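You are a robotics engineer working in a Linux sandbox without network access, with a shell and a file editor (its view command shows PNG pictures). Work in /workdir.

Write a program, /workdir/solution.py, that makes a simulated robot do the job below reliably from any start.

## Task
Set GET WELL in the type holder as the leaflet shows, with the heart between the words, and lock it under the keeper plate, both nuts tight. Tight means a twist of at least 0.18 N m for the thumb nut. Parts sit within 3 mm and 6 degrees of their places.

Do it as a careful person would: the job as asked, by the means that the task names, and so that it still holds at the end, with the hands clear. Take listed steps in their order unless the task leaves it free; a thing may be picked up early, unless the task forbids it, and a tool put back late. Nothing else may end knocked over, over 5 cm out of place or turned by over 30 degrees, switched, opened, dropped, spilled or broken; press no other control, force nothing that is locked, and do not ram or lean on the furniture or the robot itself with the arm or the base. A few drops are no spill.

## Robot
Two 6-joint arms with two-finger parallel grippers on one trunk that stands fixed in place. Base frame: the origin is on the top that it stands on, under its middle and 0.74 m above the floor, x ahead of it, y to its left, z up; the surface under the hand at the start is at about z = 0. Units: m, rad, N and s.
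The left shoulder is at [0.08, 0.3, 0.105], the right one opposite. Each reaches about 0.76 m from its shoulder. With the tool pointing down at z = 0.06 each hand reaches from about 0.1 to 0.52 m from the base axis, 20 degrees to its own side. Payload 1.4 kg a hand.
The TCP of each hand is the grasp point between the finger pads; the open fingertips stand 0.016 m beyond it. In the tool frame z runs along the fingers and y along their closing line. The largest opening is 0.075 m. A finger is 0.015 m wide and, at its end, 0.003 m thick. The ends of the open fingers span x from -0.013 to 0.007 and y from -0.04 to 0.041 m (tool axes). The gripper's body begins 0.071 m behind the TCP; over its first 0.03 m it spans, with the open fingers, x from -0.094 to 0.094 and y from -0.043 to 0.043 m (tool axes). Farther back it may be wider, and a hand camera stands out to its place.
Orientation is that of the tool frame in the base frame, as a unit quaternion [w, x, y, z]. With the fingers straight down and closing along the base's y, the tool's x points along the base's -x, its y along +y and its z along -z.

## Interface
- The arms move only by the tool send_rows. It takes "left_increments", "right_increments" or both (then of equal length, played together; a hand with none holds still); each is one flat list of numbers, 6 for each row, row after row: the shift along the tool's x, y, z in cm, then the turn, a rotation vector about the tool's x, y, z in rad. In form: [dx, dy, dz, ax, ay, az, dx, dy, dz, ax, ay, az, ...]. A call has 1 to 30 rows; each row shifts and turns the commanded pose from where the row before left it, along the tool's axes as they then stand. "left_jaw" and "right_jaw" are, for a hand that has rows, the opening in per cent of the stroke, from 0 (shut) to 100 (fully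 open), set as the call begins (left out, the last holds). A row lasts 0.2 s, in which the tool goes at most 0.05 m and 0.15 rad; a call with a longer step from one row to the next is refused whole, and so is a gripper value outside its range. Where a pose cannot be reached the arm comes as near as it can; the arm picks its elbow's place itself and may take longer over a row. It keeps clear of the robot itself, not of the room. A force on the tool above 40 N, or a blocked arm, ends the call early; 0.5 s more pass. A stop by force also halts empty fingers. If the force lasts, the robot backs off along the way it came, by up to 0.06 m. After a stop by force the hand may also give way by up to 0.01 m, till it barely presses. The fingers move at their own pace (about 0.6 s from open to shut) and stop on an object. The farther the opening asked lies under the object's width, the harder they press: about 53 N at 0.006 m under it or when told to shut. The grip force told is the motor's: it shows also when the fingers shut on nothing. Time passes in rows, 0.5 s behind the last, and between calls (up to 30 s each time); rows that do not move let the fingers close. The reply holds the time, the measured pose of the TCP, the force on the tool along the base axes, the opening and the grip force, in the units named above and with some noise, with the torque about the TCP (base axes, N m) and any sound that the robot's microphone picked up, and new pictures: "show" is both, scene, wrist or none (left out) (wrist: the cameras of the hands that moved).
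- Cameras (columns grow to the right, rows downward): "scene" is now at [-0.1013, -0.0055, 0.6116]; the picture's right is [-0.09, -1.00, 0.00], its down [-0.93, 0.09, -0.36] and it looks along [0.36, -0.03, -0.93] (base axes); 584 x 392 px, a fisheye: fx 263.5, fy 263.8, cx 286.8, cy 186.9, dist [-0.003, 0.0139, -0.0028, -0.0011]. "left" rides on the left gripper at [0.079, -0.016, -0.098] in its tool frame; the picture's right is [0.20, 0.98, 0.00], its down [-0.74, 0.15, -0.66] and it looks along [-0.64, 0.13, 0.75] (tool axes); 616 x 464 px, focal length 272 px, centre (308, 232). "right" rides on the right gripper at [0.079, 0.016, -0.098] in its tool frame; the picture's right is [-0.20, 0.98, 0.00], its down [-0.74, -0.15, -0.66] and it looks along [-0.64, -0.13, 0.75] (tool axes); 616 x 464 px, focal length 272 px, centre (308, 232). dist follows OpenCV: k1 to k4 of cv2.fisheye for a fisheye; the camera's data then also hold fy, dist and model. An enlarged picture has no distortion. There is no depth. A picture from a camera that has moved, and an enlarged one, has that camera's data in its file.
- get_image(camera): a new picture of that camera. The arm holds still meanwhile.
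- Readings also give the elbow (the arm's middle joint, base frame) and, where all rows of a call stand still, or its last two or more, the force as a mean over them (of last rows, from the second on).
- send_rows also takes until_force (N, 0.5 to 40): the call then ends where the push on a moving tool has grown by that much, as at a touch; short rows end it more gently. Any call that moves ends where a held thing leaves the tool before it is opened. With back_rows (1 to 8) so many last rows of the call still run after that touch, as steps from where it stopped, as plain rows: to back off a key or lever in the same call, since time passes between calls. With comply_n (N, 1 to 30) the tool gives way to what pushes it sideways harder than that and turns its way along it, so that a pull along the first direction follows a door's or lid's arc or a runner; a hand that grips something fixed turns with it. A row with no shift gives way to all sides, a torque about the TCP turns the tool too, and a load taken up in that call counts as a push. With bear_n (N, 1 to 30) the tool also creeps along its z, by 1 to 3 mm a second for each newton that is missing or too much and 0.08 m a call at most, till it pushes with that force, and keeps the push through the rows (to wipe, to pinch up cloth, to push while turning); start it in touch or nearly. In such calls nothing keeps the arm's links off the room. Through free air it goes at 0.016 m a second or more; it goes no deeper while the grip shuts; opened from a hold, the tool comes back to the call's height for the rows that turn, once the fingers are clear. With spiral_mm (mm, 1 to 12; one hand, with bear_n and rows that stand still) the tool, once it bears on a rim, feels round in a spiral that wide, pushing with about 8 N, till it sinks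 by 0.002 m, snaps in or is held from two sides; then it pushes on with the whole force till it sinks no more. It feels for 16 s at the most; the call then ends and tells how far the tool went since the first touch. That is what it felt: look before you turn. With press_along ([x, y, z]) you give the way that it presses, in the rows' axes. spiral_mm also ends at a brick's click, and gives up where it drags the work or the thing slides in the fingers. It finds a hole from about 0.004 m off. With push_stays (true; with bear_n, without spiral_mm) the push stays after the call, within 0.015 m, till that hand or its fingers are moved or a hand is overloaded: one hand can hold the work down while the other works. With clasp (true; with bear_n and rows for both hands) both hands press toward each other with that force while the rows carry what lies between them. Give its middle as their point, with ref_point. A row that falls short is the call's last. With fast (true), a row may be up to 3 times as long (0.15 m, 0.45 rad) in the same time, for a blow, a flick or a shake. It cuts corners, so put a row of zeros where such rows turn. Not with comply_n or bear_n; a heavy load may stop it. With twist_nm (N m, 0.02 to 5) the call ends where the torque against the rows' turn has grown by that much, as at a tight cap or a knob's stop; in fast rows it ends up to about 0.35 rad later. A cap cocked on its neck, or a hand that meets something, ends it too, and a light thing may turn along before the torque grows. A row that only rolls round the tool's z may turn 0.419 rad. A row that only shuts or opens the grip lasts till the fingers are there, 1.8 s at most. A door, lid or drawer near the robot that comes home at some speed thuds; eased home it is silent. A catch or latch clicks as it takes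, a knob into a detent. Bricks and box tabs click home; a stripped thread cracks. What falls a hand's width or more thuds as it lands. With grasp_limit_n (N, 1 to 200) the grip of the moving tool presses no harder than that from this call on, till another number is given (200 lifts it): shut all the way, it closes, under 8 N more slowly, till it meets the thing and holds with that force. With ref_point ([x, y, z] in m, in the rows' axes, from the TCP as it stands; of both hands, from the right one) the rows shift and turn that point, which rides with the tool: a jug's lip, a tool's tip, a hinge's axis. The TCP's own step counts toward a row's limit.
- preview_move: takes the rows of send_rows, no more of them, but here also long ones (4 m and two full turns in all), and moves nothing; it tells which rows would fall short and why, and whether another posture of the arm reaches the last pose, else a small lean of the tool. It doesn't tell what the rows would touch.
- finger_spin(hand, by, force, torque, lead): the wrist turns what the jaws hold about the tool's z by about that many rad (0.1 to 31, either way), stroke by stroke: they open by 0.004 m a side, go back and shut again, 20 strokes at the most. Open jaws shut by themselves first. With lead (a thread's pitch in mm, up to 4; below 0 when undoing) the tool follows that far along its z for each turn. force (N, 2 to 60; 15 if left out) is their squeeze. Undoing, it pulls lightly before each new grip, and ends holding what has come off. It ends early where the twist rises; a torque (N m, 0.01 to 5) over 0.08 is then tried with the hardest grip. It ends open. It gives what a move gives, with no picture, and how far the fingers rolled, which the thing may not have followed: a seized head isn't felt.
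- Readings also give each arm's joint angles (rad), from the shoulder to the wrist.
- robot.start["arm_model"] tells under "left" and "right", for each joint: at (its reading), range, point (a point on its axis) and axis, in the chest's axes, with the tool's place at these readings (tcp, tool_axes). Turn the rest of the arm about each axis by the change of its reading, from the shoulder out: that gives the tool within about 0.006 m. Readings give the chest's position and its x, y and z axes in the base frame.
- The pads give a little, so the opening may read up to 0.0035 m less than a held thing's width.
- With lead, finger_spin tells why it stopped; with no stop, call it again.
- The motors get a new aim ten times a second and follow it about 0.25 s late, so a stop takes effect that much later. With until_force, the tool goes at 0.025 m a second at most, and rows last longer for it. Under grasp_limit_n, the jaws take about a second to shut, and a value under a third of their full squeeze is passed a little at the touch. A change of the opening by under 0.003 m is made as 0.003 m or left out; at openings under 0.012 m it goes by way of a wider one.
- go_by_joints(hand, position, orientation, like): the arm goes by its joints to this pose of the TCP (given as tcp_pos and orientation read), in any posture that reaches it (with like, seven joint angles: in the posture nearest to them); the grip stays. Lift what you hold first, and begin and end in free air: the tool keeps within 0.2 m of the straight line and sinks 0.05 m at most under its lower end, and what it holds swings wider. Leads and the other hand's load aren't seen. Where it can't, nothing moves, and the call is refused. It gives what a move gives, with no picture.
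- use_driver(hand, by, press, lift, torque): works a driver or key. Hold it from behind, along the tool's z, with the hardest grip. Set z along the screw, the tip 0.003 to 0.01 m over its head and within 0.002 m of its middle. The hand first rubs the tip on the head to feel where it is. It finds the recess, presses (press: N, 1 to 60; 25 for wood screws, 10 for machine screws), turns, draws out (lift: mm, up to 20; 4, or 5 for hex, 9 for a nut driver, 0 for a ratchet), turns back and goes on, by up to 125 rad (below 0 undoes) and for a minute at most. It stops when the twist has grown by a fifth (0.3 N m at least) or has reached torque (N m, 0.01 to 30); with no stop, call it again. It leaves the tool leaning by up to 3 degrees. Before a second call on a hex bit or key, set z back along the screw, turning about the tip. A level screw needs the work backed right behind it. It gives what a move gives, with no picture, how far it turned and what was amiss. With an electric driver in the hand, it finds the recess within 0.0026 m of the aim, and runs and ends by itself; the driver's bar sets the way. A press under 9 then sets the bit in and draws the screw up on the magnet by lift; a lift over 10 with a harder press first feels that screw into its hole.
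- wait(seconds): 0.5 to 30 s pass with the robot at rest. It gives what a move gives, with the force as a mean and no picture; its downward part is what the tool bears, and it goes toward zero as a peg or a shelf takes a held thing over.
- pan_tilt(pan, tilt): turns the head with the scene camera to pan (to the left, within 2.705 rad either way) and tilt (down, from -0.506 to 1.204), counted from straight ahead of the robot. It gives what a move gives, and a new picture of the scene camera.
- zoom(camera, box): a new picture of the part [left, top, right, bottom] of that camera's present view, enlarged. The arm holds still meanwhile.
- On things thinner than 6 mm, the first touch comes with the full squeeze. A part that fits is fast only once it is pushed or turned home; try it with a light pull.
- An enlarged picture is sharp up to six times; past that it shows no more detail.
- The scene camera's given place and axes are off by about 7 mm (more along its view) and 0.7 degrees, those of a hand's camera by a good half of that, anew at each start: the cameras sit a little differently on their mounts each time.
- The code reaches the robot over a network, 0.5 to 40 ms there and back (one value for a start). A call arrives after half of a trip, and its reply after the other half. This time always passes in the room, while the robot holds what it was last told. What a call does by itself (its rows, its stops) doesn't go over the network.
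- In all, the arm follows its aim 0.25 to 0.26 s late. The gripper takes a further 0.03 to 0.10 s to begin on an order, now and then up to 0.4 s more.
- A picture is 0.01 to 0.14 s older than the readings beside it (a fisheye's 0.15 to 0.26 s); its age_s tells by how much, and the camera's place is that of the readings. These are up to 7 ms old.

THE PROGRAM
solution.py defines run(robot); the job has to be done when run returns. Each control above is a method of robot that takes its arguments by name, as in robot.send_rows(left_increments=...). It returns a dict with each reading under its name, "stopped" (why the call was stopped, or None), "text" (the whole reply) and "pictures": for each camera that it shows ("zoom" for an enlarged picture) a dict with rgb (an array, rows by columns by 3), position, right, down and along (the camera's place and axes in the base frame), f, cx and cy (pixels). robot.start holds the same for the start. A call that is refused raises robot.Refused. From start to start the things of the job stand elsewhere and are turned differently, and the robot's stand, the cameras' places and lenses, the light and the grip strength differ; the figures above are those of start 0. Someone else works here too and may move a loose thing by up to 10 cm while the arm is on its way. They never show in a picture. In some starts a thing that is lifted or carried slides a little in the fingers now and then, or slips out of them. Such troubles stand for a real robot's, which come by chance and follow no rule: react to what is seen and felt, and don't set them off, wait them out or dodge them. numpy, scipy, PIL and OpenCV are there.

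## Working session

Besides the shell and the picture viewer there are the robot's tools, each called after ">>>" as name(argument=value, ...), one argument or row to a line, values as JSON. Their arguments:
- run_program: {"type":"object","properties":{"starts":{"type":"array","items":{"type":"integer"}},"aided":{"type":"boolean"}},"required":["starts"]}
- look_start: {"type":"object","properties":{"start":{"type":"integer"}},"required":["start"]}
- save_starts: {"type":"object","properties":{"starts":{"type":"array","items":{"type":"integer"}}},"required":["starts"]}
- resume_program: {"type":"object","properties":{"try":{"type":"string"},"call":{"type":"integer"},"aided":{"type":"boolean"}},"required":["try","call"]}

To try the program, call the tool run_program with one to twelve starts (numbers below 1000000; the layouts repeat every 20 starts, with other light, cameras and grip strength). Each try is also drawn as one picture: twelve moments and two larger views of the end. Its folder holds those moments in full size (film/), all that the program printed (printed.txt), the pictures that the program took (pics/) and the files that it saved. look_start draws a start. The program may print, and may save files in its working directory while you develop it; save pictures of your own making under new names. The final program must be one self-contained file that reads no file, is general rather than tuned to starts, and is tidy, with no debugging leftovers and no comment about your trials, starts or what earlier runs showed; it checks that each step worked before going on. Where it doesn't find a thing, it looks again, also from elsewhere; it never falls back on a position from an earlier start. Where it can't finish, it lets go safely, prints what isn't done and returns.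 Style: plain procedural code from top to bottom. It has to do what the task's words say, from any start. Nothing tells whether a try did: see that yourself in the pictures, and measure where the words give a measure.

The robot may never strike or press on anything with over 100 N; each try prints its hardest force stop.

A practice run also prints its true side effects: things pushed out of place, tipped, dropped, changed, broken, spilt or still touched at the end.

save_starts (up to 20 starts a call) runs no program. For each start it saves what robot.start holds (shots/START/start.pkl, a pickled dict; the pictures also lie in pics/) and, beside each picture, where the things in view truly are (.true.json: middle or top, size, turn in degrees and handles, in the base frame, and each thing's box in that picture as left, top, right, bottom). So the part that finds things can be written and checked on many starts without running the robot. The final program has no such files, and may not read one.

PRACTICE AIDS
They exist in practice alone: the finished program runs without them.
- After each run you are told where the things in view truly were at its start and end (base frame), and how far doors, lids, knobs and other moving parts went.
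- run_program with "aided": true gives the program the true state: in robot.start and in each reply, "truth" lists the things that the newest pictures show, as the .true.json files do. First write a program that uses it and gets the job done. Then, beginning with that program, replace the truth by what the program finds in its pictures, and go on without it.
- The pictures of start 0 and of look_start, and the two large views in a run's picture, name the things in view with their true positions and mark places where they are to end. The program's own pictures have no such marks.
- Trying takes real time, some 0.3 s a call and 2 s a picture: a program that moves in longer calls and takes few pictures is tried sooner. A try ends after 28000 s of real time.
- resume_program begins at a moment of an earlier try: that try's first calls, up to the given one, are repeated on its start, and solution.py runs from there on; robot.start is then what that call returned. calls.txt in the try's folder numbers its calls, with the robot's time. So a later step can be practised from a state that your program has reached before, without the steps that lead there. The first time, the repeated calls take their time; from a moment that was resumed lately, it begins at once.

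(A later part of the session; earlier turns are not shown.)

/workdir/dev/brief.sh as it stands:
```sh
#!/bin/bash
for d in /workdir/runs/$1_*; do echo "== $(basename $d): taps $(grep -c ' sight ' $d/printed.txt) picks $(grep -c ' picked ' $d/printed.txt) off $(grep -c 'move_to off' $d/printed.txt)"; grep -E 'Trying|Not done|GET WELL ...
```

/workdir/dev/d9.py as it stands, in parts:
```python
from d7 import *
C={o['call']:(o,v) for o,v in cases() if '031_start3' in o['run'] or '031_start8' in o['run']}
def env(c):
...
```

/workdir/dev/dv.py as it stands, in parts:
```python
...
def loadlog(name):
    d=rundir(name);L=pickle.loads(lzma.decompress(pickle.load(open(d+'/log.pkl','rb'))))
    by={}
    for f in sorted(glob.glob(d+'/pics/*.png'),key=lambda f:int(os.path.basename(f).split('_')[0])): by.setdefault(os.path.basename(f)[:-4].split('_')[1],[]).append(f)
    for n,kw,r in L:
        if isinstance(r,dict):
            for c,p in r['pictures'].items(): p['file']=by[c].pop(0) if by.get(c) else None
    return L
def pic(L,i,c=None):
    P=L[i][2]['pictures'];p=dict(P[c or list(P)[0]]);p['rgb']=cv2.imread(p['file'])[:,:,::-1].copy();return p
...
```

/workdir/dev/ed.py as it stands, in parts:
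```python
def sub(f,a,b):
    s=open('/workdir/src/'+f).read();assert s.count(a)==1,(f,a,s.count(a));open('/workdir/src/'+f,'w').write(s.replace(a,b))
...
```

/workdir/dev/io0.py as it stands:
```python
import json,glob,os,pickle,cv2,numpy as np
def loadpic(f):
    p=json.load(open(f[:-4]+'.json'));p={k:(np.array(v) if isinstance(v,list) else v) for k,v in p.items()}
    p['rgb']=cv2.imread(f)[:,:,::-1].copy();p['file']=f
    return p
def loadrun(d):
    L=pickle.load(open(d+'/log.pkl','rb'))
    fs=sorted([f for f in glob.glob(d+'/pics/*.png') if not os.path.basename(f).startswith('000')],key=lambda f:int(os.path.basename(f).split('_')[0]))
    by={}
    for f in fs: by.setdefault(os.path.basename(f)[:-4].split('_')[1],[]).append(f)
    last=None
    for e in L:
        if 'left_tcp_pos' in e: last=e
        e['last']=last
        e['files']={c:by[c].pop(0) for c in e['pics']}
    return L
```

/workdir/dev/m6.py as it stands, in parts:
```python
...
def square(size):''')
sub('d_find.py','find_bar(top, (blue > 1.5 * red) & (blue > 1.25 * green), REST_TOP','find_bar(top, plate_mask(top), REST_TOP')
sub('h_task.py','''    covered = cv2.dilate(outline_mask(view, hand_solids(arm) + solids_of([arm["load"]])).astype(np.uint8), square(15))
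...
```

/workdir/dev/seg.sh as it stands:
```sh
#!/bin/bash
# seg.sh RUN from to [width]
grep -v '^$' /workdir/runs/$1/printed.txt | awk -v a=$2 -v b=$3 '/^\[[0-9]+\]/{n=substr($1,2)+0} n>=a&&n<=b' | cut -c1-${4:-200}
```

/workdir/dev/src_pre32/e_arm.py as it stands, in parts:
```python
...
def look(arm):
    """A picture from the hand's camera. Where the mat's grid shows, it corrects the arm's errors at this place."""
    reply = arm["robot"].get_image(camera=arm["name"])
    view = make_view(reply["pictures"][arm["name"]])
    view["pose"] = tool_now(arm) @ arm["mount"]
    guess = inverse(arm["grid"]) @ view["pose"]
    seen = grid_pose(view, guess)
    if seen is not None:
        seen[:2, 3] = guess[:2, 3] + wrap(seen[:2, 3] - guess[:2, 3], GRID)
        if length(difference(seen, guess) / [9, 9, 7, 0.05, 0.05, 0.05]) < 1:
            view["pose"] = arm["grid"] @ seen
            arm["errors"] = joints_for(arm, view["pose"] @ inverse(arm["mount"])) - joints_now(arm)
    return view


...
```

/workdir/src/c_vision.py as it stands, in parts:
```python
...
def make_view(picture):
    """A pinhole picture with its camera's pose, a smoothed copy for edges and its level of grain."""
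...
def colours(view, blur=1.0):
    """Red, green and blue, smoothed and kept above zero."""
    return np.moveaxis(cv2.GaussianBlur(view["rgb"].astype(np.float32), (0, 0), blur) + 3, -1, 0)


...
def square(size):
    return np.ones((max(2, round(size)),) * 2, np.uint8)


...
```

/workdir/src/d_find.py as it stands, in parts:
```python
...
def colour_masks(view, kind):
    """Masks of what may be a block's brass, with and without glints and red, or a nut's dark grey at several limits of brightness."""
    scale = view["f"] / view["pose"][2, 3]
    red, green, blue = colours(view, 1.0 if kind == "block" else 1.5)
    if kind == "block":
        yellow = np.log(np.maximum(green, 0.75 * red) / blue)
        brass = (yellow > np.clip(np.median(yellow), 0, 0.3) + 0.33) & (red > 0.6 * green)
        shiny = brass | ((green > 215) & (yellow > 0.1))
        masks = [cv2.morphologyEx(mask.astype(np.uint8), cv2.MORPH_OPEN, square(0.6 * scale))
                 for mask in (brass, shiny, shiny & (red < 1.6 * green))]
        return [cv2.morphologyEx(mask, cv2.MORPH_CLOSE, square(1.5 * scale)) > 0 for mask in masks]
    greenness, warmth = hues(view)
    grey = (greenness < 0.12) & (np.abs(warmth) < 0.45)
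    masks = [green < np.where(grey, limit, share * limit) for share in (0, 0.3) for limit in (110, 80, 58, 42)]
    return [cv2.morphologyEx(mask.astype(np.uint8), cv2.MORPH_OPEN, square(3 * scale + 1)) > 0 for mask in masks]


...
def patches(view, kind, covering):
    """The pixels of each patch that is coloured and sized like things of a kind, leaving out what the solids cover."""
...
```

>>> run_program(
  starts=[3,8,10,11,12,18],
)

```text
start 3: the program ran to its end; ended at 1833 s after 1208 calls; force stops 0; side effects: none; picture: runs/032_start3/film.png
truly, at the start (base frame, m): type holder middle [0.305, -0.13, 0.026], turned -90.0 degrees; letter g block middle [0.457, 0.071, 0.019], turned -130.0 degrees; letter e block middle [0.162, -0.464, 0.013], turned -8.0 degrees; letter t block middle [0.423, 0.211, 0.019], turned -117.0 degrees; letter w block middle [0.473, -0.32, 0.019], turned -117.0 degrees; letter e block middle [0.363, 0.093, 0.019], turned -1.0 degrees; letter l block middle [0.471, -0.393, 0.019], turned 176.0 degrees; letter l block middle [0.242, 0.057, 0.019], turned -67.0 degrees; keeper plate middle [0.425, -0.13, 0.018], turned -90.0 degrees; thumb nut middle [0.395, 0.14, 0.015], turned -90.0 degrees; thumb nut middle [0.395, -0.4, 0.015], turned -90.0 degrees; letter c block middle [0.32, -0.33, 0.019], turned -83.0 degrees; gingham middle [0.298, 0.414, 0.024], its own corners [[0.328, 0.511, 0.003], [0.226, 0.451, 0.001], [0.268, 0.474, 0.027], [0.417, 0.331, 0.001]], 22% lying open; plate rest middle [0.425, -0.13, 0.011], turned -90.0 degrees; project board middle [0.475, -0.13, 0.003], turned -90.0 degrees; letter f block middle [0.32, 0.07, 0.019], turned -90.0 degrees
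truly, at the end (base frame, m): type holder middle [0.305, -0.13, 0.026], turned -90.0 degrees; letter g block middle [0.305, -0.062, 0.029], turned -90.0 degrees; letter e block middle [0.305, -0.159, 0.029], turned -90.0 degrees; letter t block middle [0.305, -0.1, 0.029], turned -90.0 degrees; heart block middle [0.305, -0.12, 0.029], turned -90.0 degrees; letter w block middle [0.305, -0.14, 0.029], turned -90.0 degrees; letter e block middle [0.305, -0.081, 0.029], turned -90.0 degrees; letter l block middle [0.305, -0.179, 0.029], turned -90.0 degrees; letter l block middle [0.305, -0.198, 0.029], turned -90.0 degrees; keeper plate middle [0.425, -0.13, 0.018], turned -90.0 degrees; thumb nut middle [0.395, 0.14, 0.015], turned -90.0 degrees; thumb nut middle [0.401, -0.402, 0.015], turned -96.0 degrees; gingham middle [0.298, 0.414, 0.024], its own corners [[0.328, 0.511, 0.003], [0.226, 0.451, 0.001], [0.268, 0.474, 0.027], [0.417, 0.331, 0.001]], 22% lying open; letter c block middle [0.32, -0.33, 0.019], turned -83.0 degrees

start 8: the program ran to its end; ended at 2089 s after 1424 calls; force stops 0; side effects: none; picture: runs/032_start8/film.png
truly, at the start (base frame, m): type holder middle [0.309, -0.176, 0.026], turned -97.0 degrees; letter g block middle [0.194, 0.214, 0.019], turned 112.0 degrees; letter e block middle [0.358, -0.463, 0.019], turned -79.0 degrees; letter t block middle [0.143, 0.051, 0.013], turned -54.0 degrees; letter w block middle [0.5, -0.338, 0.019], turned -147.0 degrees; letter e block middle [0.168, 0.142, 0.008], turned -30.0 degrees; letter l block middle [0.324, 0.023, 0.019], turned -86.0 degrees; keeper plate middle [0.425, -0.13, 0.018], turned -90.0 degrees; thumb nut middle [0.395, 0.14, 0.015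], turned -90.0 degrees; thumb nut middle [0.395, -0.4, 0.015], turned -90.0 degrees; letter c block middle [0.32, -0.33, 0.019], turned -83.0 degrees; gingham middle [0.298, 0.414, 0.024], its own corners [[0.328, 0.511, 0.003], [0.226, 0.451, 0.001], [0.268, 0.474, 0.027], [0.417, 0.331, 0.001]], 22% lying open; plate rest middle [0.425, -0.13, 0.011], turned -90.0 degrees; project board middle [0.475, -0.13, 0.003], turned -90.0 degrees; letter f block middle [0.32, 0.07, 0.019], turned -90.0 degrees; leaflet middle [0.656, -0.13, 0.139], turned -90.0 degrees
truly, at the end (base frame, m): type holder middle [0.309, -0.176, 0.026], turned -97.0 degrees; letter g block middle [0.317, -0.108, 0.029], turned -96.0 degrees; letter e block middle [0.315, -0.127, 0.029], turned -96.0 degrees; letter t block middle [0.313, -0.147, 0.029], turned -97.0 degrees; heart block middle [0.31, -0.166, 0.029], turned -97.0 degrees; letter w block middle [0.308, -0.185, 0.029], turned -97.0 degrees; letter e block middle [0.306, -0.205, 0.029], turned -96.0 degrees; letter l block middle [0.304, -0.225, 0.029], turned -96.0 degrees; letter l block middle [0.301, -0.244, 0.029], turned -96.0 degrees; keeper plate middle [0.426, -0.13, 0.018], turned -90.0 degrees; thumb nut middle [0.395, 0.14, 0.015], turned -90.0 degrees; thumb nut middle [0.395, -0.4, 0.015], turned -90.0 degrees; gingham middle [0.298, 0.414, 0.024], its own corners [[0.328, 0.511, 0.003], [0.226, 0.451, 0.001], [0.268, 0.474, 0.027], [0.417, 0.331, 0.001]], 22% lying open; letter c block middle [0.32, -0.33, 0.019], turned -83.0 degrees

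start 10: the program ran to its end; ended at 1836 s after 1320 calls; force stops 0; side effects: none; picture: runs/032_start10/film.png
truly, at the start (base frame, m): type holder middle [0.236, -0.177, 0.026], turned -82.0 degrees; letter g block middle [0.166, 0.108, 0.019], turned -9.0 degrees; letter e block middle [0.283, -0.428, 0.019], turned -84.0 degrees; letter t block middle [0.124, 0.146, 0.017], turned -71.0 degrees; letter w block middle [0.469, -0.13, 0.019], turned 120.0 degrees; letter e block middle [0.413, 0.184, 0.019], turned 46.0 degrees; letter l block middle [0.343, -0.469, 0.019], turned 159.0 degrees; letter l block middle [0.312, 0.187, 0.019], turned -64.0 degrees; keeper plate middle [0.373, -0.141, 0.018], turned -89.0 degrees; thumb nut middle [0.337, 0.128, 0.015], turned -89.0 degrees; thumb nut middle [0.349, -0.411, 0.015], turned -89.0 degrees; letter c block middle [0.273, -0.343, 0.019], turned -82.0 degrees; plate rest middle [0.373, -0.141, 0.011], turned -89.0 degrees; project board middle [0.423, -0.14, 0.003], turned -89.0 degrees; gingham middle [0.248, 0.414, 0.024], its own corners [[0.278, 0.511, 0.003], [0.176, 0.451, 0.001], [0.218, 0.474, 0.027], [0.367, 0.331, 0.001]], 22% lying open; leaflet middle [0.604, -0.136, 0.139], turned -89.0 degrees
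truly, at the end (base frame, m): type holder middle [0.236, -0.177, 0.026], turned -82.0 degrees; letter g block middle [0.226, -0.109, 0.029], turned -82.0 degrees; letter e block middle [0.24, -0.205, 0.029], turned -82.0 degrees; letter t block middle [0.232, -0.147, 0.029], turned -82.0 degrees; heart block middle [0.234, -0.167, 0.029], turned -82.0 degrees; letter w block middle [0.237, -0.186, 0.029], turned -82.0 degrees; letter e block middle [0.229, -0.128, 0.029], turned -82.0 degrees; letter l block middle [0.243, -0.225, 0.029], turned -82.0 degrees; letter l block middle [0.246, -0.244, 0.029], turned -82.0 degrees; keeper plate middle [0.373, -0.141, 0.018], turned -89.0 degrees; thumb nut middle [0.337, 0.128, 0.015], turned -89.0 degrees; thumb nut middle [0.35, -0.411, 0.015], turned -87.0 degrees; gingham middle [0.248, 0.414, 0.024], its own corners [[0.278, 0.511, 0.003], [0.176, 0.451, 0.001], [0.218, 0.474, 0.027], [0.367, 0.331, 0.001]], 22% lying open; letter c block middle [0.273, -0.343, 0.019], turned -82.0 degrees

start 11: the program ran to its end; ended at 1308 s after 875 calls; force stops 0; side effects: none; picture: runs/032_start11/film.png
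truly, at the start (base frame, m): type holder middle [0.305, -0.23, 0.026], turned -90.0 degrees; letter g block middle [0.288, 0.096, 0.019], turned -166.0 degrees; letter t block middle [0.324, -0.066, 0.019], turned -141.0 degrees; heart block middle [0.11, -0.42, 0.013], turned 145.0 degrees; letter w block middle [0.462, -0.412, 0.019], turned 41.0 degrees; letter e block middle [0.365, 0.002, 0.019], turned -76.0 degrees; letter l block middle [0.173, -0.458, 0.013], turned 49.0 degrees; letter l block middle [0.107, -0.041, 0.013], turned 117.0 degrees; keeper plate middle [0.425, -0.23, 0.018], turned -90.0 degrees; thumb nut middle [0.395, 0.04, 0.015], turned -90.0 degrees; thumb nut middle [0.395, -0.5, 0.015], turned -90.0 degrees; plate rest middle [0.425, -0.23, 0.011], turned -90.0 degrees; gingham middle [0.298, 0.314, 0.024], its own corners [[0.328, 0.411, 0.003], [0.226, 0.351, 0.001], [0.268, 0.374, 0.027], [0.417, 0.231, 0.001]], 22% lying open; project board middle [0.475, -0.23, 0.003], turned -90.0 degrees; letter c block middle [0.32, -0.43, 0.019], turned -83.0 degrees; leaflet middle [0.656, -0.23, 0.139], turned -90.0 degrees
truly, at the end (base frame, m): type holder middle [0.305, -0.23, 0.026], turned -90.0 degrees; letter g block middle [0.305, -0.161, 0.029], turned -89.0 degrees; letter e block middle [0.356, -0.568, 0.019], turned -162.0 degrees; letter t block middle [0.305, -0.201, 0.029], turned -90.0 degrees; heart block middle [0.396, -0.14, 0.021], turned -90.0 degrees; letter w block middle [0.462, -0.412, 0.019], turned 41.0 degrees; letter e block middle [0.305, -0.181, 0.029], turned -90.0 degrees; letter l block middle [0.173, -0.458, 0.013], turned 49.0 degrees; letter l block middle [0.107, -0.041, 0.013], turned 117.0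 degrees; keeper plate middle [0.447, -0.231, 0.018], turned -102.0 degrees; thumb nut middle [0.395, 0.04, 0.015], turned -90.0 degrees; thumb nut middle [0.396, -0.499, 0.015], turned -88.0 degrees; letter c block middle [0.32, -0.43, 0.019], turned -83.0 degrees; gingham middle [0.298, 0.314, 0.024], its own corners [[0.328, 0.411, 0.003], [0.226, 0.351, 0.001], [0.268, 0.374, 0.027], [0.417, 0.231, 0.001]], 22% lying open; plate rest middle [0.425, -0.23, 0.011], turned -90.0 degrees; project board middle [0.475, -0.23, 0.003], turned -90.0 degrees

start 12: the program ran to its end; ended at 1025 s after 721 calls; force stops 0; side effects: none; picture: runs/032_start12/film.png
truly, at the start (base frame, m): type holder middle [0.255, -0.28, 0.026], turned -90.0 degrees; letter g block middle [0.307, 0.088, 0.019], turned -165.0 degrees; letter e block middle [0.032, -0.471, 0.013], turned -178.0 degrees; letter t block middle [0.188, 0.004, 0.019], turned -31.0 degrees; heart block middle [0.241, -0.581, 0.019], turned 86.0 degrees; letter w block middle [0.428, -0.491, 0.019], turned -10.0 degrees; letter e block middle [0.401, 0.06, 0.019], turned 135.0 degrees; letter l block middle [0.292, -0.579, 0.019], turned -23.0 degrees; letter l block middle [0.127, -0.069, 0.015], turned 88.0 degrees; keeper plate middle [0.375, -0.28, 0.018], turned -90.0 degrees; thumb nut middle [0.333, -0.018, 0.015], turned 163.0 degrees; plate rest middle [0.375, -0.28, 0.011], turned -90.0 degrees; project board middle [0.425, -0.28, 0.003], turned -90.0 degrees; gingham middle [0.248, 0.264, 0.024], its own corners [[0.278, 0.361, 0.003], [0.176, 0.301, 0.001], [0.218, 0.324, 0.027], [0.367, 0.181, 0.001]], 22% lying open; leaflet middle [0.606, -0.28, 0.139], turned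 -90.0 degrees; letter f block middle [0.27, -0.08, 0.019], turned -90.0 degrees
truly, at the end (base frame, m): type holder middle [0.255, -0.28, 0.026], turned -90.0 degrees; letter g block middle [0.255, -0.211, 0.029], turned -90.0 degrees; letter e block middle [0.255, -0.231, 0.029], turned -90.0 degrees; letter t block middle [0.255, -0.251, 0.029], turned -91.0 degrees; heart block middle [0.255, -0.27, 0.029], turned -90.0 degrees; letter w block middle [0.255, -0.29, 0.029], turned -90.0 degrees; letter e block middle [0.35, -0.301, 0.022], turned -89.0 degrees; letter l block middle [0.292, -0.579, 0.019], turned -23.0 degrees; letter l block middle [0.127, -0.069, 0.015], turned 88.0 degrees; keeper plate middle [0.382, -0.283, 0.018], turned -89.0 degrees; thumb nut middle [0.333, -0.018, 0.015], turned 163.0 degrees; thumb nut middle [0.345, -0.55, 0.015], turned -90.0 degrees; letter c block middle [0.27, -0.48, 0.019], turned -83.0 degrees; gingham middle [0.248, 0.264, 0.024], its own corners [[0.278, 0.361, 0.003], [0.176, 0.301, 0.001], [0.218, 0.324, 0.027], [0.367, 0.181, 0.001]], 22% lying open; plate rest middle [0.375, -0.28, 0.011], turned -90.0 degrees; project board middle [0.425, -0.28, 0.003], turned -90.0 degrees

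start 18: the program ran to its end; ended at 1861 s after 1139 calls; force stops 0; side effects: none; picture: runs/032_start18/film.png
truly, at the start (base frame, m): type holder middle [0.303, -0.046, 0.026], turned -90.0 degrees; letter g block middle [0.294, 0.247, 0.019], turned 145.0 degrees; letter t block middle [0.247, 0.198, 0.019], turned 164.0 degrees; heart block middle [0.183, -0.256, 0.017], turned 51.0 degrees; letter w block middle [0.466, -0.263, 0.019], turned 52.0 degrees; letter e block middle [0.231, 0.246, 0.019], turned 131.0 degrees; letter l block middle [0.408, -0.364, 0.019], turned 143.0 degrees; letter l block middle [0.434, 0.197, 0.019], turned -30.0 degrees; keeper plate middle [0.423, -0.045, 0.018], turned -90.0 degrees; thumb nut middle [0.392, 0.225, 0.015], turned -90.0 degrees; thumb nut middle [0.394, -0.315, 0.015], turned -90.0 degrees; letter c block middle [0.319, -0.246, 0.019], turned -83.0 degrees; letter f block middle [0.317, 0.154, 0.019], turned -90.0 degrees; gingham middle [0.298, 0.514, 0.024], its own corners [[0.328, 0.611, 0.003], [0.226, 0.551, 0.001], [0.268, 0.574, 0.027], [0.417, 0.431, 0.001]], 22% lying open; plate rest middle [0.423, -0.045, 0.011], turned -90.0 degrees; project board middle [0.473, -0.045, 0.003], turned -90.0 degrees
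truly, at the end (base frame, m): type holder middle [0.303, -0.046, 0.026], turned -90.0 degrees; letter g block middle [0.303, 0.023, 0.029], turned -89.0 degrees; letter e block middle [0.303, 0.004, 0.029], turned -90.0 degrees; letter t block middle [0.303, -0.016, 0.029], turned -90.0 degrees; heart block middle [0.303, -0.036, 0.029], turned -90.0 degrees; letter w block middle [0.303, -0.056, 0.029], turned -89.0 degrees; letter e block middle [0.303, -0.075, 0.029], turned -90.0 degrees; letter l block middle [0.303, -0.095, 0.029], turned -90.0 degrees; letter l block middle [0.304, -0.114, 0.029], turned -90.0 degrees; keeper plate middle [0.423, -0.045, 0.018], turned -90.0 degrees; thumb nut middle [0.392, 0.225, 0.015], turned -90.0 degrees; thumb nut middle [0.394, -0.315, 0.015], turned -90.0 degrees; gingham middle [0.298, 0.514, 0.024], its own corners [[0.328, 0.611, 0.003], [0.226, 0.551, 0.001], [0.268, 0.574, 0.027], [0.417, 0.431, 0.001]], 22% lying open; letter c block middle [0.319, -0.246, 0.019], turned -83.0 degrees; letter f block middle [0.317, 0.154, 0.019], turned -90.0 degrees
```

```bash
cd /workdir; for s in 11 12; do echo == $s; grep -n 'DROP\|FAILED\|DONE' runs/032_start$s/printed.txt | cut -c1-150; done; dev/brief.sh 032 150 24 | grep -v 'as dropped'
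```

```text
== 11
11:[76] ======== DROP G [-0.12  9.47 64.42  0.12 -0.2 ]
67:[304] ======== DROP E [14.49  0.07 63.42  0.24 -0.2 ]
93:[405] ======== DROP T [11.56  9.79 50.65 -0.43  0.29]
191:[773] ======== DROP heart [-22.88  11.5   66.91  -0.06   0.2 ]
201:FAILED the block is not to be found within reach
== 12
11:[81] ======== DROP G [-21.73  11.19  48.77   0.3    0.23]
33:[164] ======== DROP E [-1.27  4.91 61.72  0.08 -0.22]
55:[247] ======== DROP T [-20.52   0.88  63.06   0.16  -0.25]
101:[410] ======== DROP heart [ -4.58 -11.69  74.25   0.24  -0.27]
132:[531] ======== DROP W [-17.64  10.3   65.45   0.22   0.04]
163:[638] ======== DROP E [-14.5    9.81  49.94  -0.05  -0.2 ]
168:FAILED the block is not to be found within reach
== 032_start10: taps 28 picks 34 off 7
      1 [54]  found False block:G (162.5 109.7 3.3 yaw -9.1 tilt 0.3) s 0.82 m 2.22 0.95
      1 [66]  found False block:G (162.5 109.7 3.3 yaw -9.1 tilt 0.3) s 0.82 m 2.22 0.95
      1 [70]  found False block:G (162.5 109.7 3.3 yaw -9.1 tilt 0.3) s 0.82 m 2.22 0.95
      1 [75]  found False block:G (162.5 109.7 3.3 yaw -9.1 tilt 0.3) s 0.82 m 2.22 0.95
      1 Trying the W in pocket 5 again, as the fingers have missed their hold.
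      1 [1175]  found False block:None (327.1 -204.5 15.2 yaw 18.2 tilt 87.9) s 0.77 m 1.61 0.00
      1 [1181]  found False block:None (327.1 -204.5 15.2 yaw 18.2 tilt 87.9) s 0.77 m 1.61 0.00
      1 [1194]  found False block:L (327.0 -204.2 17.4 yaw -0.3 tilt 90.6) s 0.77 m 1.98 0.83
      1 [1204]  found False block:L (326.7 -204.8 16.7 yaw 1.3 tilt 90.4) s 0.68 m 1.53 0.83
      1 calls 1321 cpu 385

== 032_start11: taps 10 picks 22 off 3
      1 Trying the G in pocket 1 again, as the right arm stopped: stopped in row 13 (right hand): the held thing left the tool; the commanded pose is now the 
      1 Trying the G in pocket 1 again, as the right arm stopped: stopped in row 5 (right hand): the held thing left the tool; the commanded pose is now the m
      1 Trying the T in pocket 3 again, as the right arm stopped: stopped in row 5 (right hand): the held thing left the tool; the commanded pose is now the m
      1 Trying the heart in pocket 4 again, as the right arm stopped: stopped in row 22 (right hand): the held thing left the tool; the commanded pose is now 
      1 Trying the heart in pocket 4 again, as the block has turned in the fingers.
      1 calls 876 cpu 391

== 032_start12: taps 16 picks 20 off 1
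      1 Trying the T in pocket 3 again, as the block has slid in the fingers.
      1 calls 722 cpu 203

== 032_start18: taps 25 picks 33 off 3
      1 [993]  found False block:None (293.5 -121.0 28.7 yaw 52.4 tilt 89.6) s 0.70 m 1.58 0.00
      1 [1012]  found False block:L (293.7 -121.4 31.9 yaw 123.3 tilt 91.4) s 0.72 m 1.94 0.86
      1 calls 1140 cpu 558

== 032_start3: taps 25 picks 35 off 3
      1 Trying the G in pocket 1 again, as something is in the way of the right hand.
      1 Trying the E in pocket 2 again, as something is in the way of the right hand.
      1 Trying the E in pocket 6 again, as the block has turned in the fingers.
      1 [1023]  found False block:None (314.9 -209.1 38.9 yaw -161.7 tilt 101.3) s 0.79 m 1.57 0.00
      1 [1042]  found False block:None (316.6 -210.4 42.0 yaw -161.8 tilt 115.3) s 0.77 m 1.60 0.00
      1 [1064]  found False block:None (315.9 -208.1 40.1 yaw -161.8 tilt 103.2) s 0.83 m 1.65 0.00
      2 Trying the L in pocket 8 again, as the block has turned in the fingers.
      1 calls 1209 cpu 431

== 032_start8: taps 25 picks 37 off 2
      1 Trying the E in pocket 2 again, as the right arm stopped: stopped in row 5 (right hand): the held thing left the tool; the commanded pose is now the m
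      1 Trying the E in pocket 6 again, as the right arm stopped: stopped in row 5 (right hand): the held thing left the tool; the commanded pose is now the m
      1 [699]  found False block:E (171.6 94.1 13.4 yaw -5.5 tilt 89.5) s 0.64 m 1.88 0.90
      1 [705]  found False block:E (171.6 94.1 13.4 yaw -5.5 tilt 89.5) s 0.64 m 1.88 0.90
      1 [709]  found False block:E (171.6 94.1 13.4 yaw -5.5 tilt 89.5) s 0.64 m 1.88 0.90
      1 [714]  found False block:E (171.6 94.1 13.4 yaw -5.5 tilt 89.5) s 0.64 m 1.88 0.90
      1 Trying the E in pocket 6 again, as the right arm stopped: stopped in row 14 (right hand): the held thing left the tool; the commanded pose is now the 
      1 Trying the E in pocket 6 again, as the right arm stopped: stopped in row 18 (right hand): the held thing left the tool; the commanded pose is now the 
      1 [1112]  found False block:None (385.4 -227.6 12.8 yaw 92.7 tilt 88.7) s 0.65 m 1.63 0.00
      1 [1118]  found False block:None (385.4 -227.6 12.8 yaw 92.7 tilt 88.7) s 0.65 m 1.63 0.00
      1 Trying the L in pocket 8 again, as the right arm stopped: stopped in row 18 (right hand): the held thing left the tool; the commanded pose is now the 
      1 Trying the L in pocket 8 again, as the right arm stopped: stopped in row 29 (right hand): the held thing left the tool; the commanded pose is now the 
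      2 Trying the L in pocket 8 again, as the block has turned in the fingers.
      1 calls 1425 cpu 568
```

```bash
cd /workdir && dev/seg.sh 032_start12 636 730 260; dev/seg.sh 032_start11 770 880 260; cat dev/b2.py
```

```text
[638] ======== DROP E [-14.5    9.81  49.94  -0.05  -0.2 ]
Trying the E in pocket 6 again, as dropped.
[640] freed (258.5 -297.0 73.7 yaw -92.8 tilt 11.5)
[665] survey holder 0.00/0.00 [ 250 -282   23]! | plate 0.00/0.00 [ 370 -284   18] | C 0.92/2.30 [ 265 -482   18]! | nut 0.00/1.76 [ 341 -552   18]! | L/t15 0.93/2.19 [122 -72  15]! | F 0.94/2.34 [264 -83  18]! | nut 0.00/1.72 [328 -20  18]! | nut/t55 0.00/1.4
[665] shift [-2.53  7.65 -0.  ]
FAILED the block is not to be found within reach
[720] freed None
calls 722 cpu 203
[770]  picked 12 gap 17.1 held off [ 0.1  0.1 -0.1] [ 0.2 -0.   0.1] True b0.86 b0.87 b0.91
[773] ======== DROP heart [-22.88  11.5   66.91  -0.06   0.2 ]
Trying the heart in pocket 4 again, as dropped.
[775] freed (318.1 -197.5 87.7 yaw -93.6 tilt 11.8)
[782]   about holder 0.00/0.00 [ 306 -232   23]!
[793]   about holder 0.00/0.00 [ 306 -231   23]!
[805] survey holder 0.00/0.00 [ 306 -231   23]! | plate 0.00/0.00 [ 422 -232   18] | E 0.93/2.28 [ 354 -569   19]! | C 0.93/2.24 [ 320 -431   18]! | L 0.97/2.12 [108 -45  14] | nut 0.00/1.69 [ 396 -502   19]! | W 0.92/2.27 [ 462 -414   18]! | F 0.93/2.34 [321 
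[805] shift [-6.12  2.66 -0.  ]
[812]   about holder 0.00/0.00 [ 306 -232   23]!
[820]   about L 0.95/2.32 [109 -43  13]!
[838]   about holder 0.00/0.00 [ 306 -231   23]!
FAILED the block is not to be found within reach
[874] freed None
calls 876 cpu 391
from dv import *
import sys
L=loadlog(sys.argv[1]);ims=[]
for i in map(int,sys.argv[2:]):
    while not (isinstance(L[i][2],dict) and L[i][2]['pictures']): i-=1
    p=pic(L,i);im=(255*(p['rgb'][:,:,::-1]/255.)**0.75).astype('u1');im=cv2.resize(im,(480,362),interpolation=cv2.INTER_AREA);cv2.putText(im,str(i),(5,22),0,0.8,(0,0,255),2);ims.append(im)
while len(ims)%3: ims.append(0*ims[0])
cv2.imwrite('/tmp/a.png',np.vstack([np.hstack(ims[k:k+3]) for k in range(0,len(ims),3)]))
```

```bash
cd /workdir/dev && python - <<'EOF'
from dv import *
ims=[]
for run,a,b in (('032_start12',640,720),('032_start11',775,874)):
    L=loadlog(run);idx=[i for i in range(a,b) if L[i][0]=='get_image'];print(run,idx,[i for i in range(a,b) if L[i][0]=='zoom'])
    for i in idx[:3]+idx[-5:-2]:
        p=pic(L,i);im=(255*(p['rgb'][:,:,::-1]/255.)**0.75).astype('u1');im=cv2.resize(im,(480,362),interpolation=cv2.INTER_AREA);cv2.putText(im,str(i),(5,22),0,0.8,(0,0,255),2);ims.append(im)
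cv2.imwrite('/tmp/a.png',np.vstack([np.hstack(ims[k:k+3]) for k in range(0,len(ims),3)]))
EOF
```

```text
032_start12 [643, 647, 653, 668, 671, 675, 679, 682, 686, 692, 695, 699, 703, 706, 713, 716] [644, 648, 649, 656, 657, 658, 659, 660, 661, 662, 663, 664, 665, 672, 676, 687, 688, 689, 696, 700, 707, 708, 717, 718]
032_start11 [778, 785, 791, 808, 811, 815, 823, 829, 835, 841, 844, 847, 850, 855, 862, 866] [779, 780, 781, 782, 786, 787, 792, 793, 796, 797, 798, 799, 800, 801, 802, 803, 804, 805, 812, 816, 817, 818, 819, 820, 824, 825, 826, 830, 831, 836, 837, 838, 851, 852, 856, 857, 863, 867, 868, 869, 870, 871, 872]
```

View /tmp/a.png

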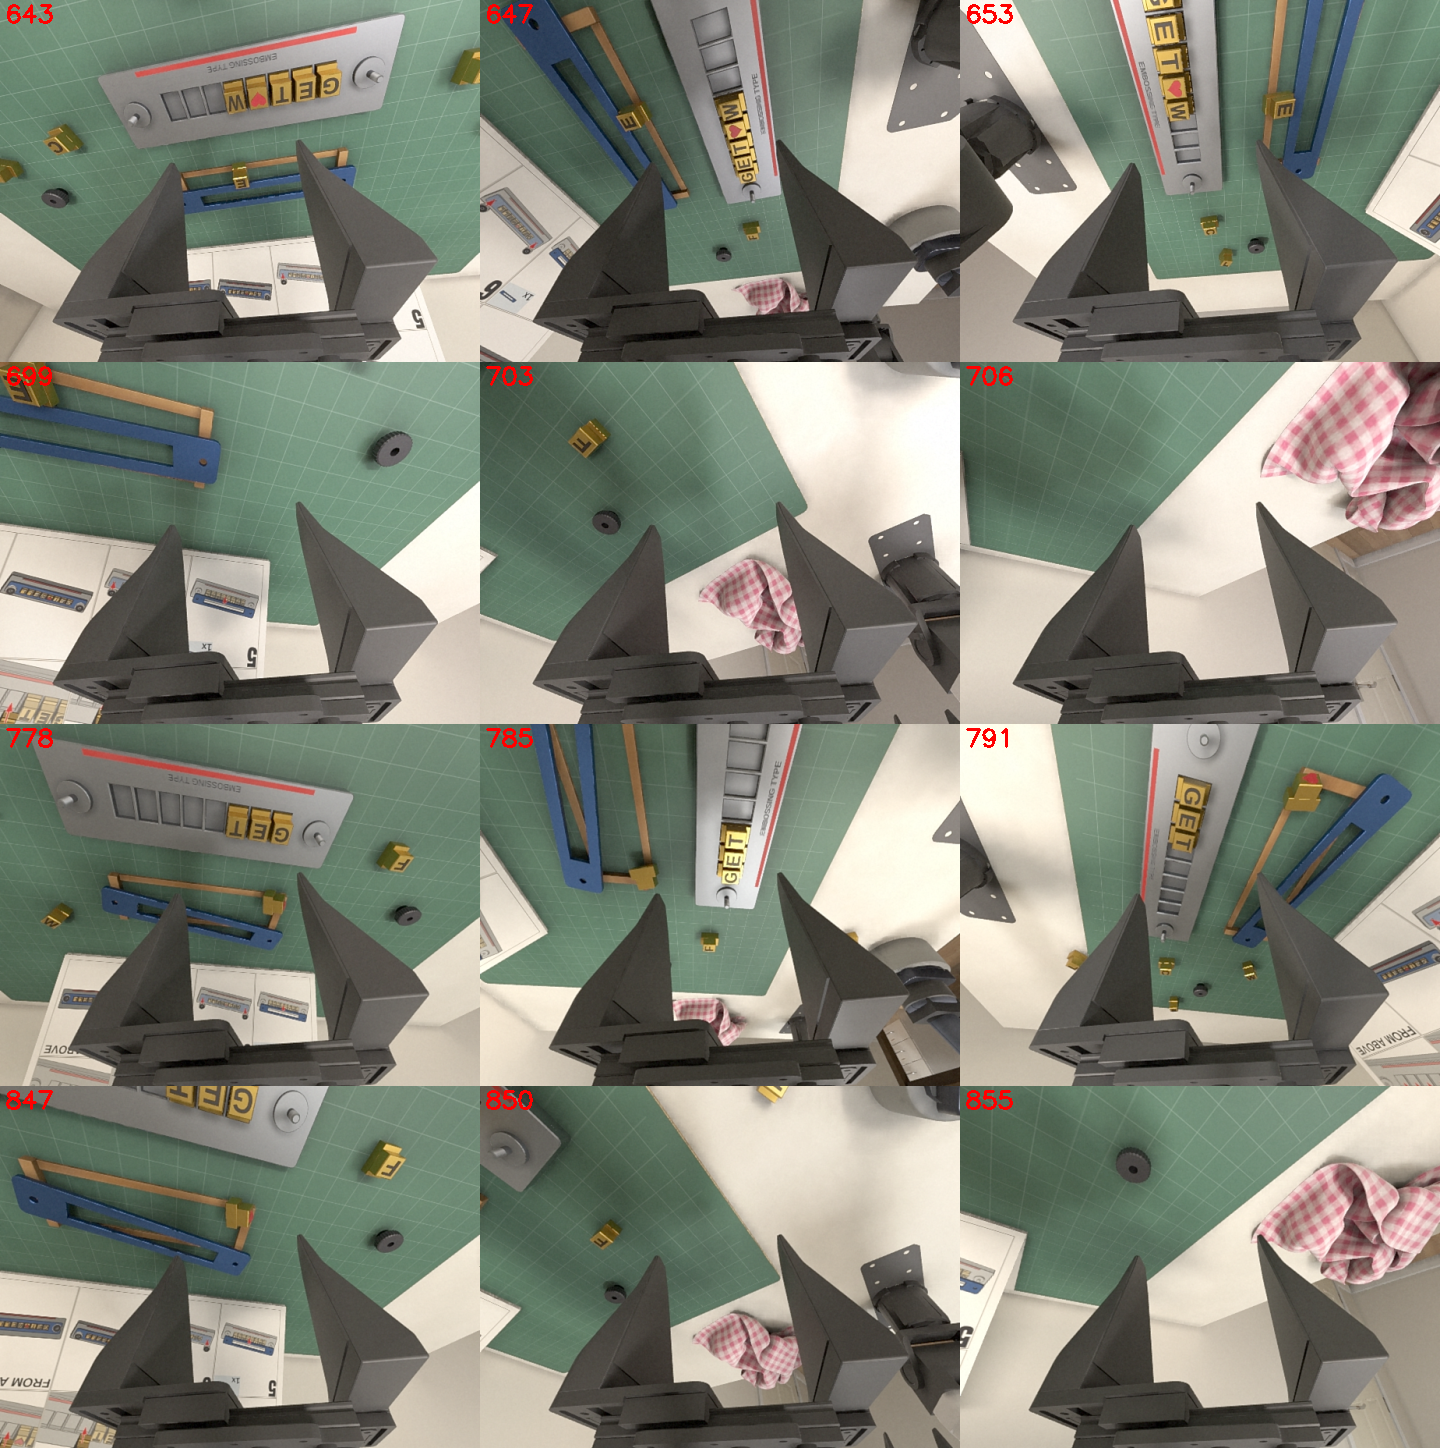

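```bash
cd /workdir/dev && python - <<'EOF'
from dv import *
ims=[]
for run,idx in (('032_start12',[643,647,653,699]),('032_start11',[778,785,791,847])):
    L=loadlog(run)
    for i in idx:
        v=make_view(pic(L,i));r,g,b=colours(v)
        ms=colour_masks(v,'block');h=(g-b)/np.maximum(r-b,1)
        im=cv2.applyColorMap(np.clip((h-.3)/.6*255,0,255).astype('u1'),cv2.COLORMAP_JET);im[~ms[1]]=v['rgb'][:,:,::-1][~ms[1]]//3
        print(run,i,np.histogram(h[ms[1]],np.arange(.2,1.05,.05))[0])
        ims.append(cv2.resize(im,(480,362)))
ims.append(0*ims[0])
cv2.imwrite('/tmp/a.png',np.vstack([np.hstack(ims[k:k+3]) for k in range(0,len(ims),3)]))
# across starts: zoom pictures
for d in sorted(glob.glob('/workdir/runs/030_*')):
    L=loadlog(os.path.basename(d));H=[]
    for i in [i for i in range(60,len(L)) if L[i][0]=='get_image'][::6]:
        v=make_view(pic(L,i));r,g,b=colours(v);m=cv2.erode(colour_masks(v,'block')[0].astype('u1'),square(3))>0;H.append(((g-b)/np.maximum(r-b,1))[m])
    H=np.concatenate(H);print(d[-7:],(100*np.histogram(H,np.arange(.2,1.05,.05))[0]/len(H)).round().astype(int))
EOF
```

```text
032_start12 643 [  24   16   19   40   98  519  509 1836 3802 1096  257  251  198  176  227  346]
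032_start12 647 [  13   13   37   44  318 1872  360  431 1578 1882  208   85   60   56   73  102]
032_start12 653 [  18   17   26   27   88 1091  353 3737 3894 1959  438  287  202  141  117   72]
032_start12 699 [   7   13   21   20  178 2160  506  785 2019  524  280  119  101   80   96  104]
032_start11 778 [   9   10    5    9   13  832  430  635 3331 1805  287  120  112   90  114  101]
032_start11 785 [    9     0     1    10    62  2220   855  2716 12058  3606  1816  1632  1818  1689  1509   999]
032_start11 791 [   60    28    24    30    61  1526   429  4657 16875  3072  1388  1379  1351  1290  1011   895]
032_start11 847 [  23   24   30   51   70 2285  844 3565 9428 5748  262  152  100  100   89   94]
start60 [ 0  0  0  0  2 16  6  5 15 25  4  2  2  2  2  3]
start61 [ 0  0  0  0  2 22  9  8 17 19  5  2  2  1  1  1]
start62 [ 0  0  0  1  8 20  4  8 20 11  1  1  1  1  2  3]
start63 [ 0  0  0  0  1 21  8  4 16 25  6  3  2  1  1  1]
start64 [ 0  0  0  1  3 25  8  4  7 25  8  3  2  2  1  1]
start65 [ 0  0  1  1  2 16  6  6 19 25  4  2  2  1  1  2]
start66 [ 0  0  0  1  2 19 10  4 14 28  5  2  1  1  1  1]
start68 [ 0  0  0  0  2 12  7  4 10 31 11  3  2  1  1  1]
start69 [ 0  0  0  1 23 10  7 16 25  3  2  1  1  1  1  1]
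start72 [ 0  0  1  3 21 16  6 17 21  3  1  1  1  1  1  1]
start73 [ 0  0  0  0  4 35  8  4 10 22  2  1  1  1  1  1]
start77 [ 0  0  0  1  3 21  9  7 18 21  4  2  1  1  1  1]
```

View /tmp/a.png

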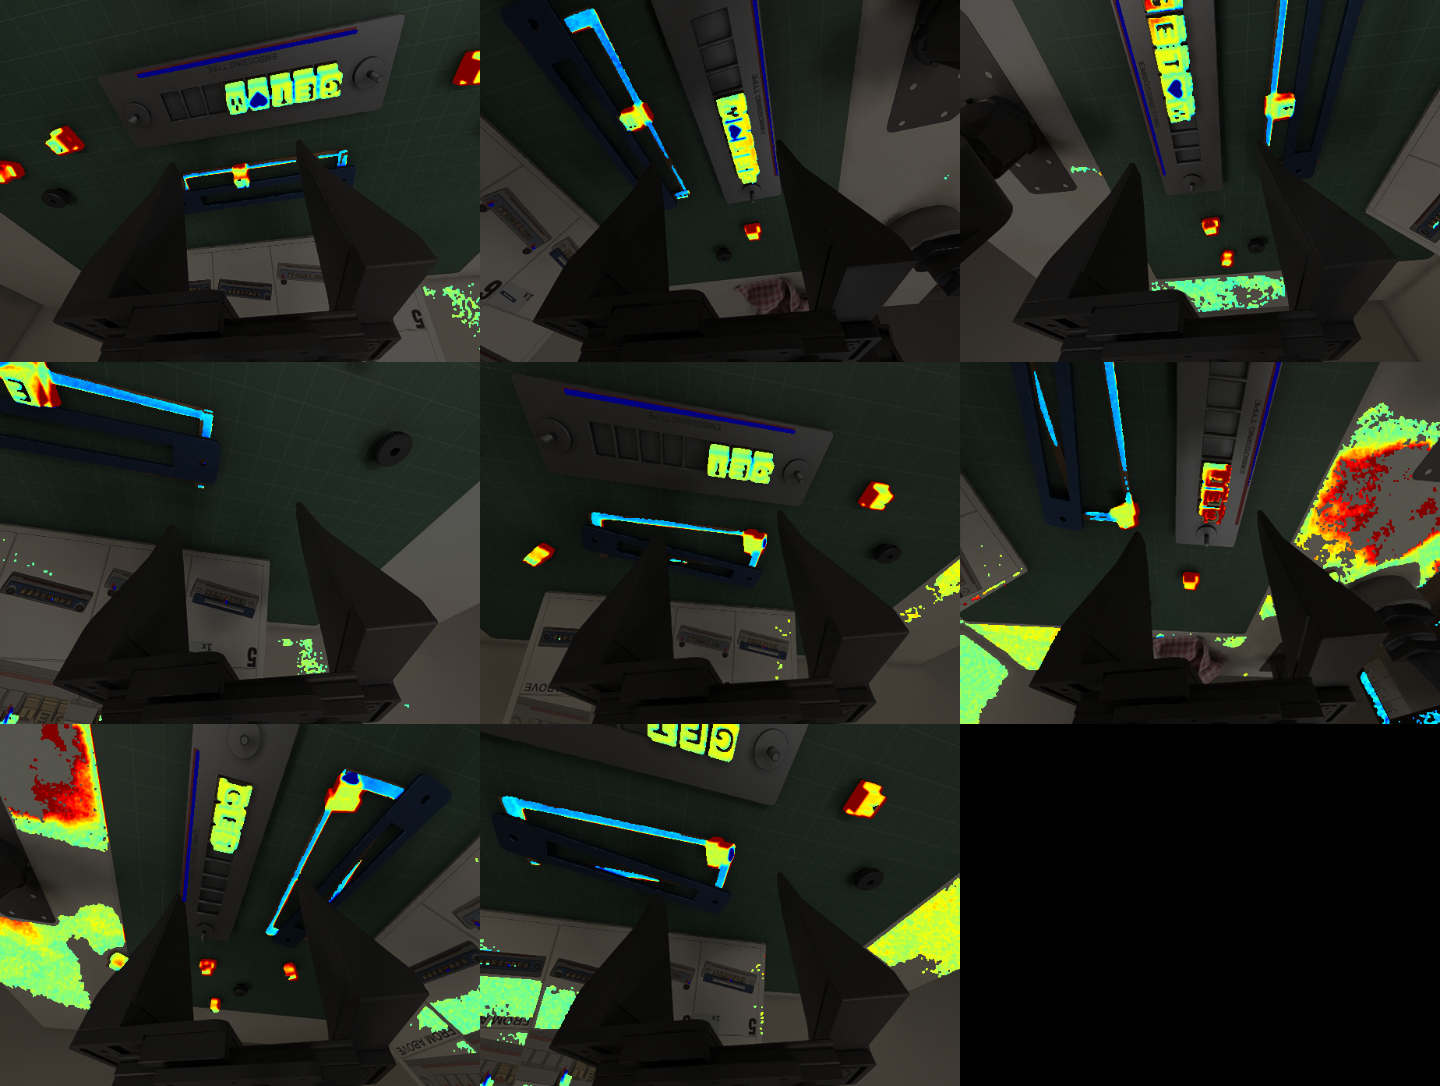

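```bash
cd /workdir/dev && cat > /tmp/e5.py <<'EOF'
from ed import *
sub('d_find.py','''with and without glints and red, or a nut's''','''with and without glints and redder things, or a nut's''')
sub('d_find.py','''        masks = [cv2.morphologyEx(mask.astype(np.uint8), cv2.MORPH_OPEN, square(0.6 * scale))
                 for mask in (brass, shiny, shiny & (red < 1.6 * green))]''','''        redder = cv2.dilate((brass & (green - blue < 0.53 * (red - blue))).astype(np.uint8), square(5)) > 0
        masks = [cv2.morphologyEx(mask.astype(np.uint8), cv2.MORPH_OPEN, square(0.6 * scale))
                 for mask in (brass, shiny, shiny & ~redder)]''')
EOF
PYTHONPATH=. python /tmp/e5.py; python - <<'EOF'
from dv import *
ims=[]
for run,idx in (('032_start12',[643,647,653,699]),('032_start11',[778,785,791,847]),('031_start8',[503])):
    L=loadlog(run)
    for i in idx:
        while L[i][0]!='get_image': i-=1
        v=make_view(pic(L,i));m=colour_masks(v,'block')[2]
        im=v['rgb'][:,:,::-1].copy();im[~m]//=3
        cv2.polylines(im,[cv2.convexHull(px.astype(np.int32)) for px in patches(v,'block',[])],True,(255,0,255),1)
        ims.append(cv2.resize(im,(480,362),interpolation=cv2.INTER_AREA))
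cv2.imwrite('/tmp/a.png',np.vstack([np.hstack(ims[k:k+3]) for k in range(0,len(ims),3)]))
EOF
cat rp.py x9.py
```

```text
"""replay: rp(run, upto, code='own'|'new') -> (globals, world); snapshot for resume"""
from dv import *
import io,contextlib,base64,zlib
class Halt(BaseException): pass
class Replay:
    class Refused(Exception): pass
    def __init__(s,L,upto): s.L=L;s.i=0;s.upto=upto;s.start=s.get(0)
    def get(s,i):
        r=s.L[i][2]
        if isinstance(r,str): raise s.Refused(r)
        return {**r,'pictures':{c:pic(s.L,i,c) for c in r['pictures']}}
    def __getattr__(s,name):
        def f(**kw):
            s.i+=1
            if s.i>s.upto or s.i>=len(s.L): raise Halt()
            assert s.L[s.i][0]==name,(s.i,name,s.L[s.i][0])
            return s.get(s.i)
        return f
def rp(run,upto,hook=None,quiet=True):
    g={'REPLAY':1};exec(compile(open(rundir(run)+'/solution.py').read(),'sol','exec'),g);W=[]
    f=g['make_way'];g['make_way']=lambda w,*a:(W.append(w),f(w,*a))[1]
    if hook: hook(g)
    with contextlib.redirect_stdout(io.StringIO()) if quiet else contextlib.nullcontext():
        try: g.get('experiment',g['_run'])(g['Spy'](Replay(loadlog(run),upto)))
        except Halt: pass
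    return g,W[-1]
def freeze(g,w):
    w['robot']=None
    for a in w['arms'].values():
        a['robot']=None;a['reading']={k:v for k,v in a['reading'].items() if k!='pictures'}
    for t in w['things']:
        if 'grip' in t: t['gi']=[i for i,x in enumerate(g['SETTING_GRIPS'][t['kind']]) if x is t['grip']]
    return pickle.dumps(w)
if __name__=='__main__':
    run,upto=sys.argv[1],int(sys.argv[2]);g,w=rp(run,upto);L=loadlog(run)
    for n,a in w['arms'].items():
        v=make_view(pic(L,0,n));a.setdefault('lens',{'f':v['f'],'centre':v['centre'],'size':np.array(v['rgb'].shape[1::-1])})
    open('/workdir/dev/st_%s_%d.py'%(run,upto),'w').write("STATE=%r\n"%base64.b64encode(zlib.compress(freeze(g,w))))
def experiment(robot):
    w=thaw(robot)
    try: work(w);print('DONE')
    except LookupError as e: print('FAILED',e)
    leave(w)
```

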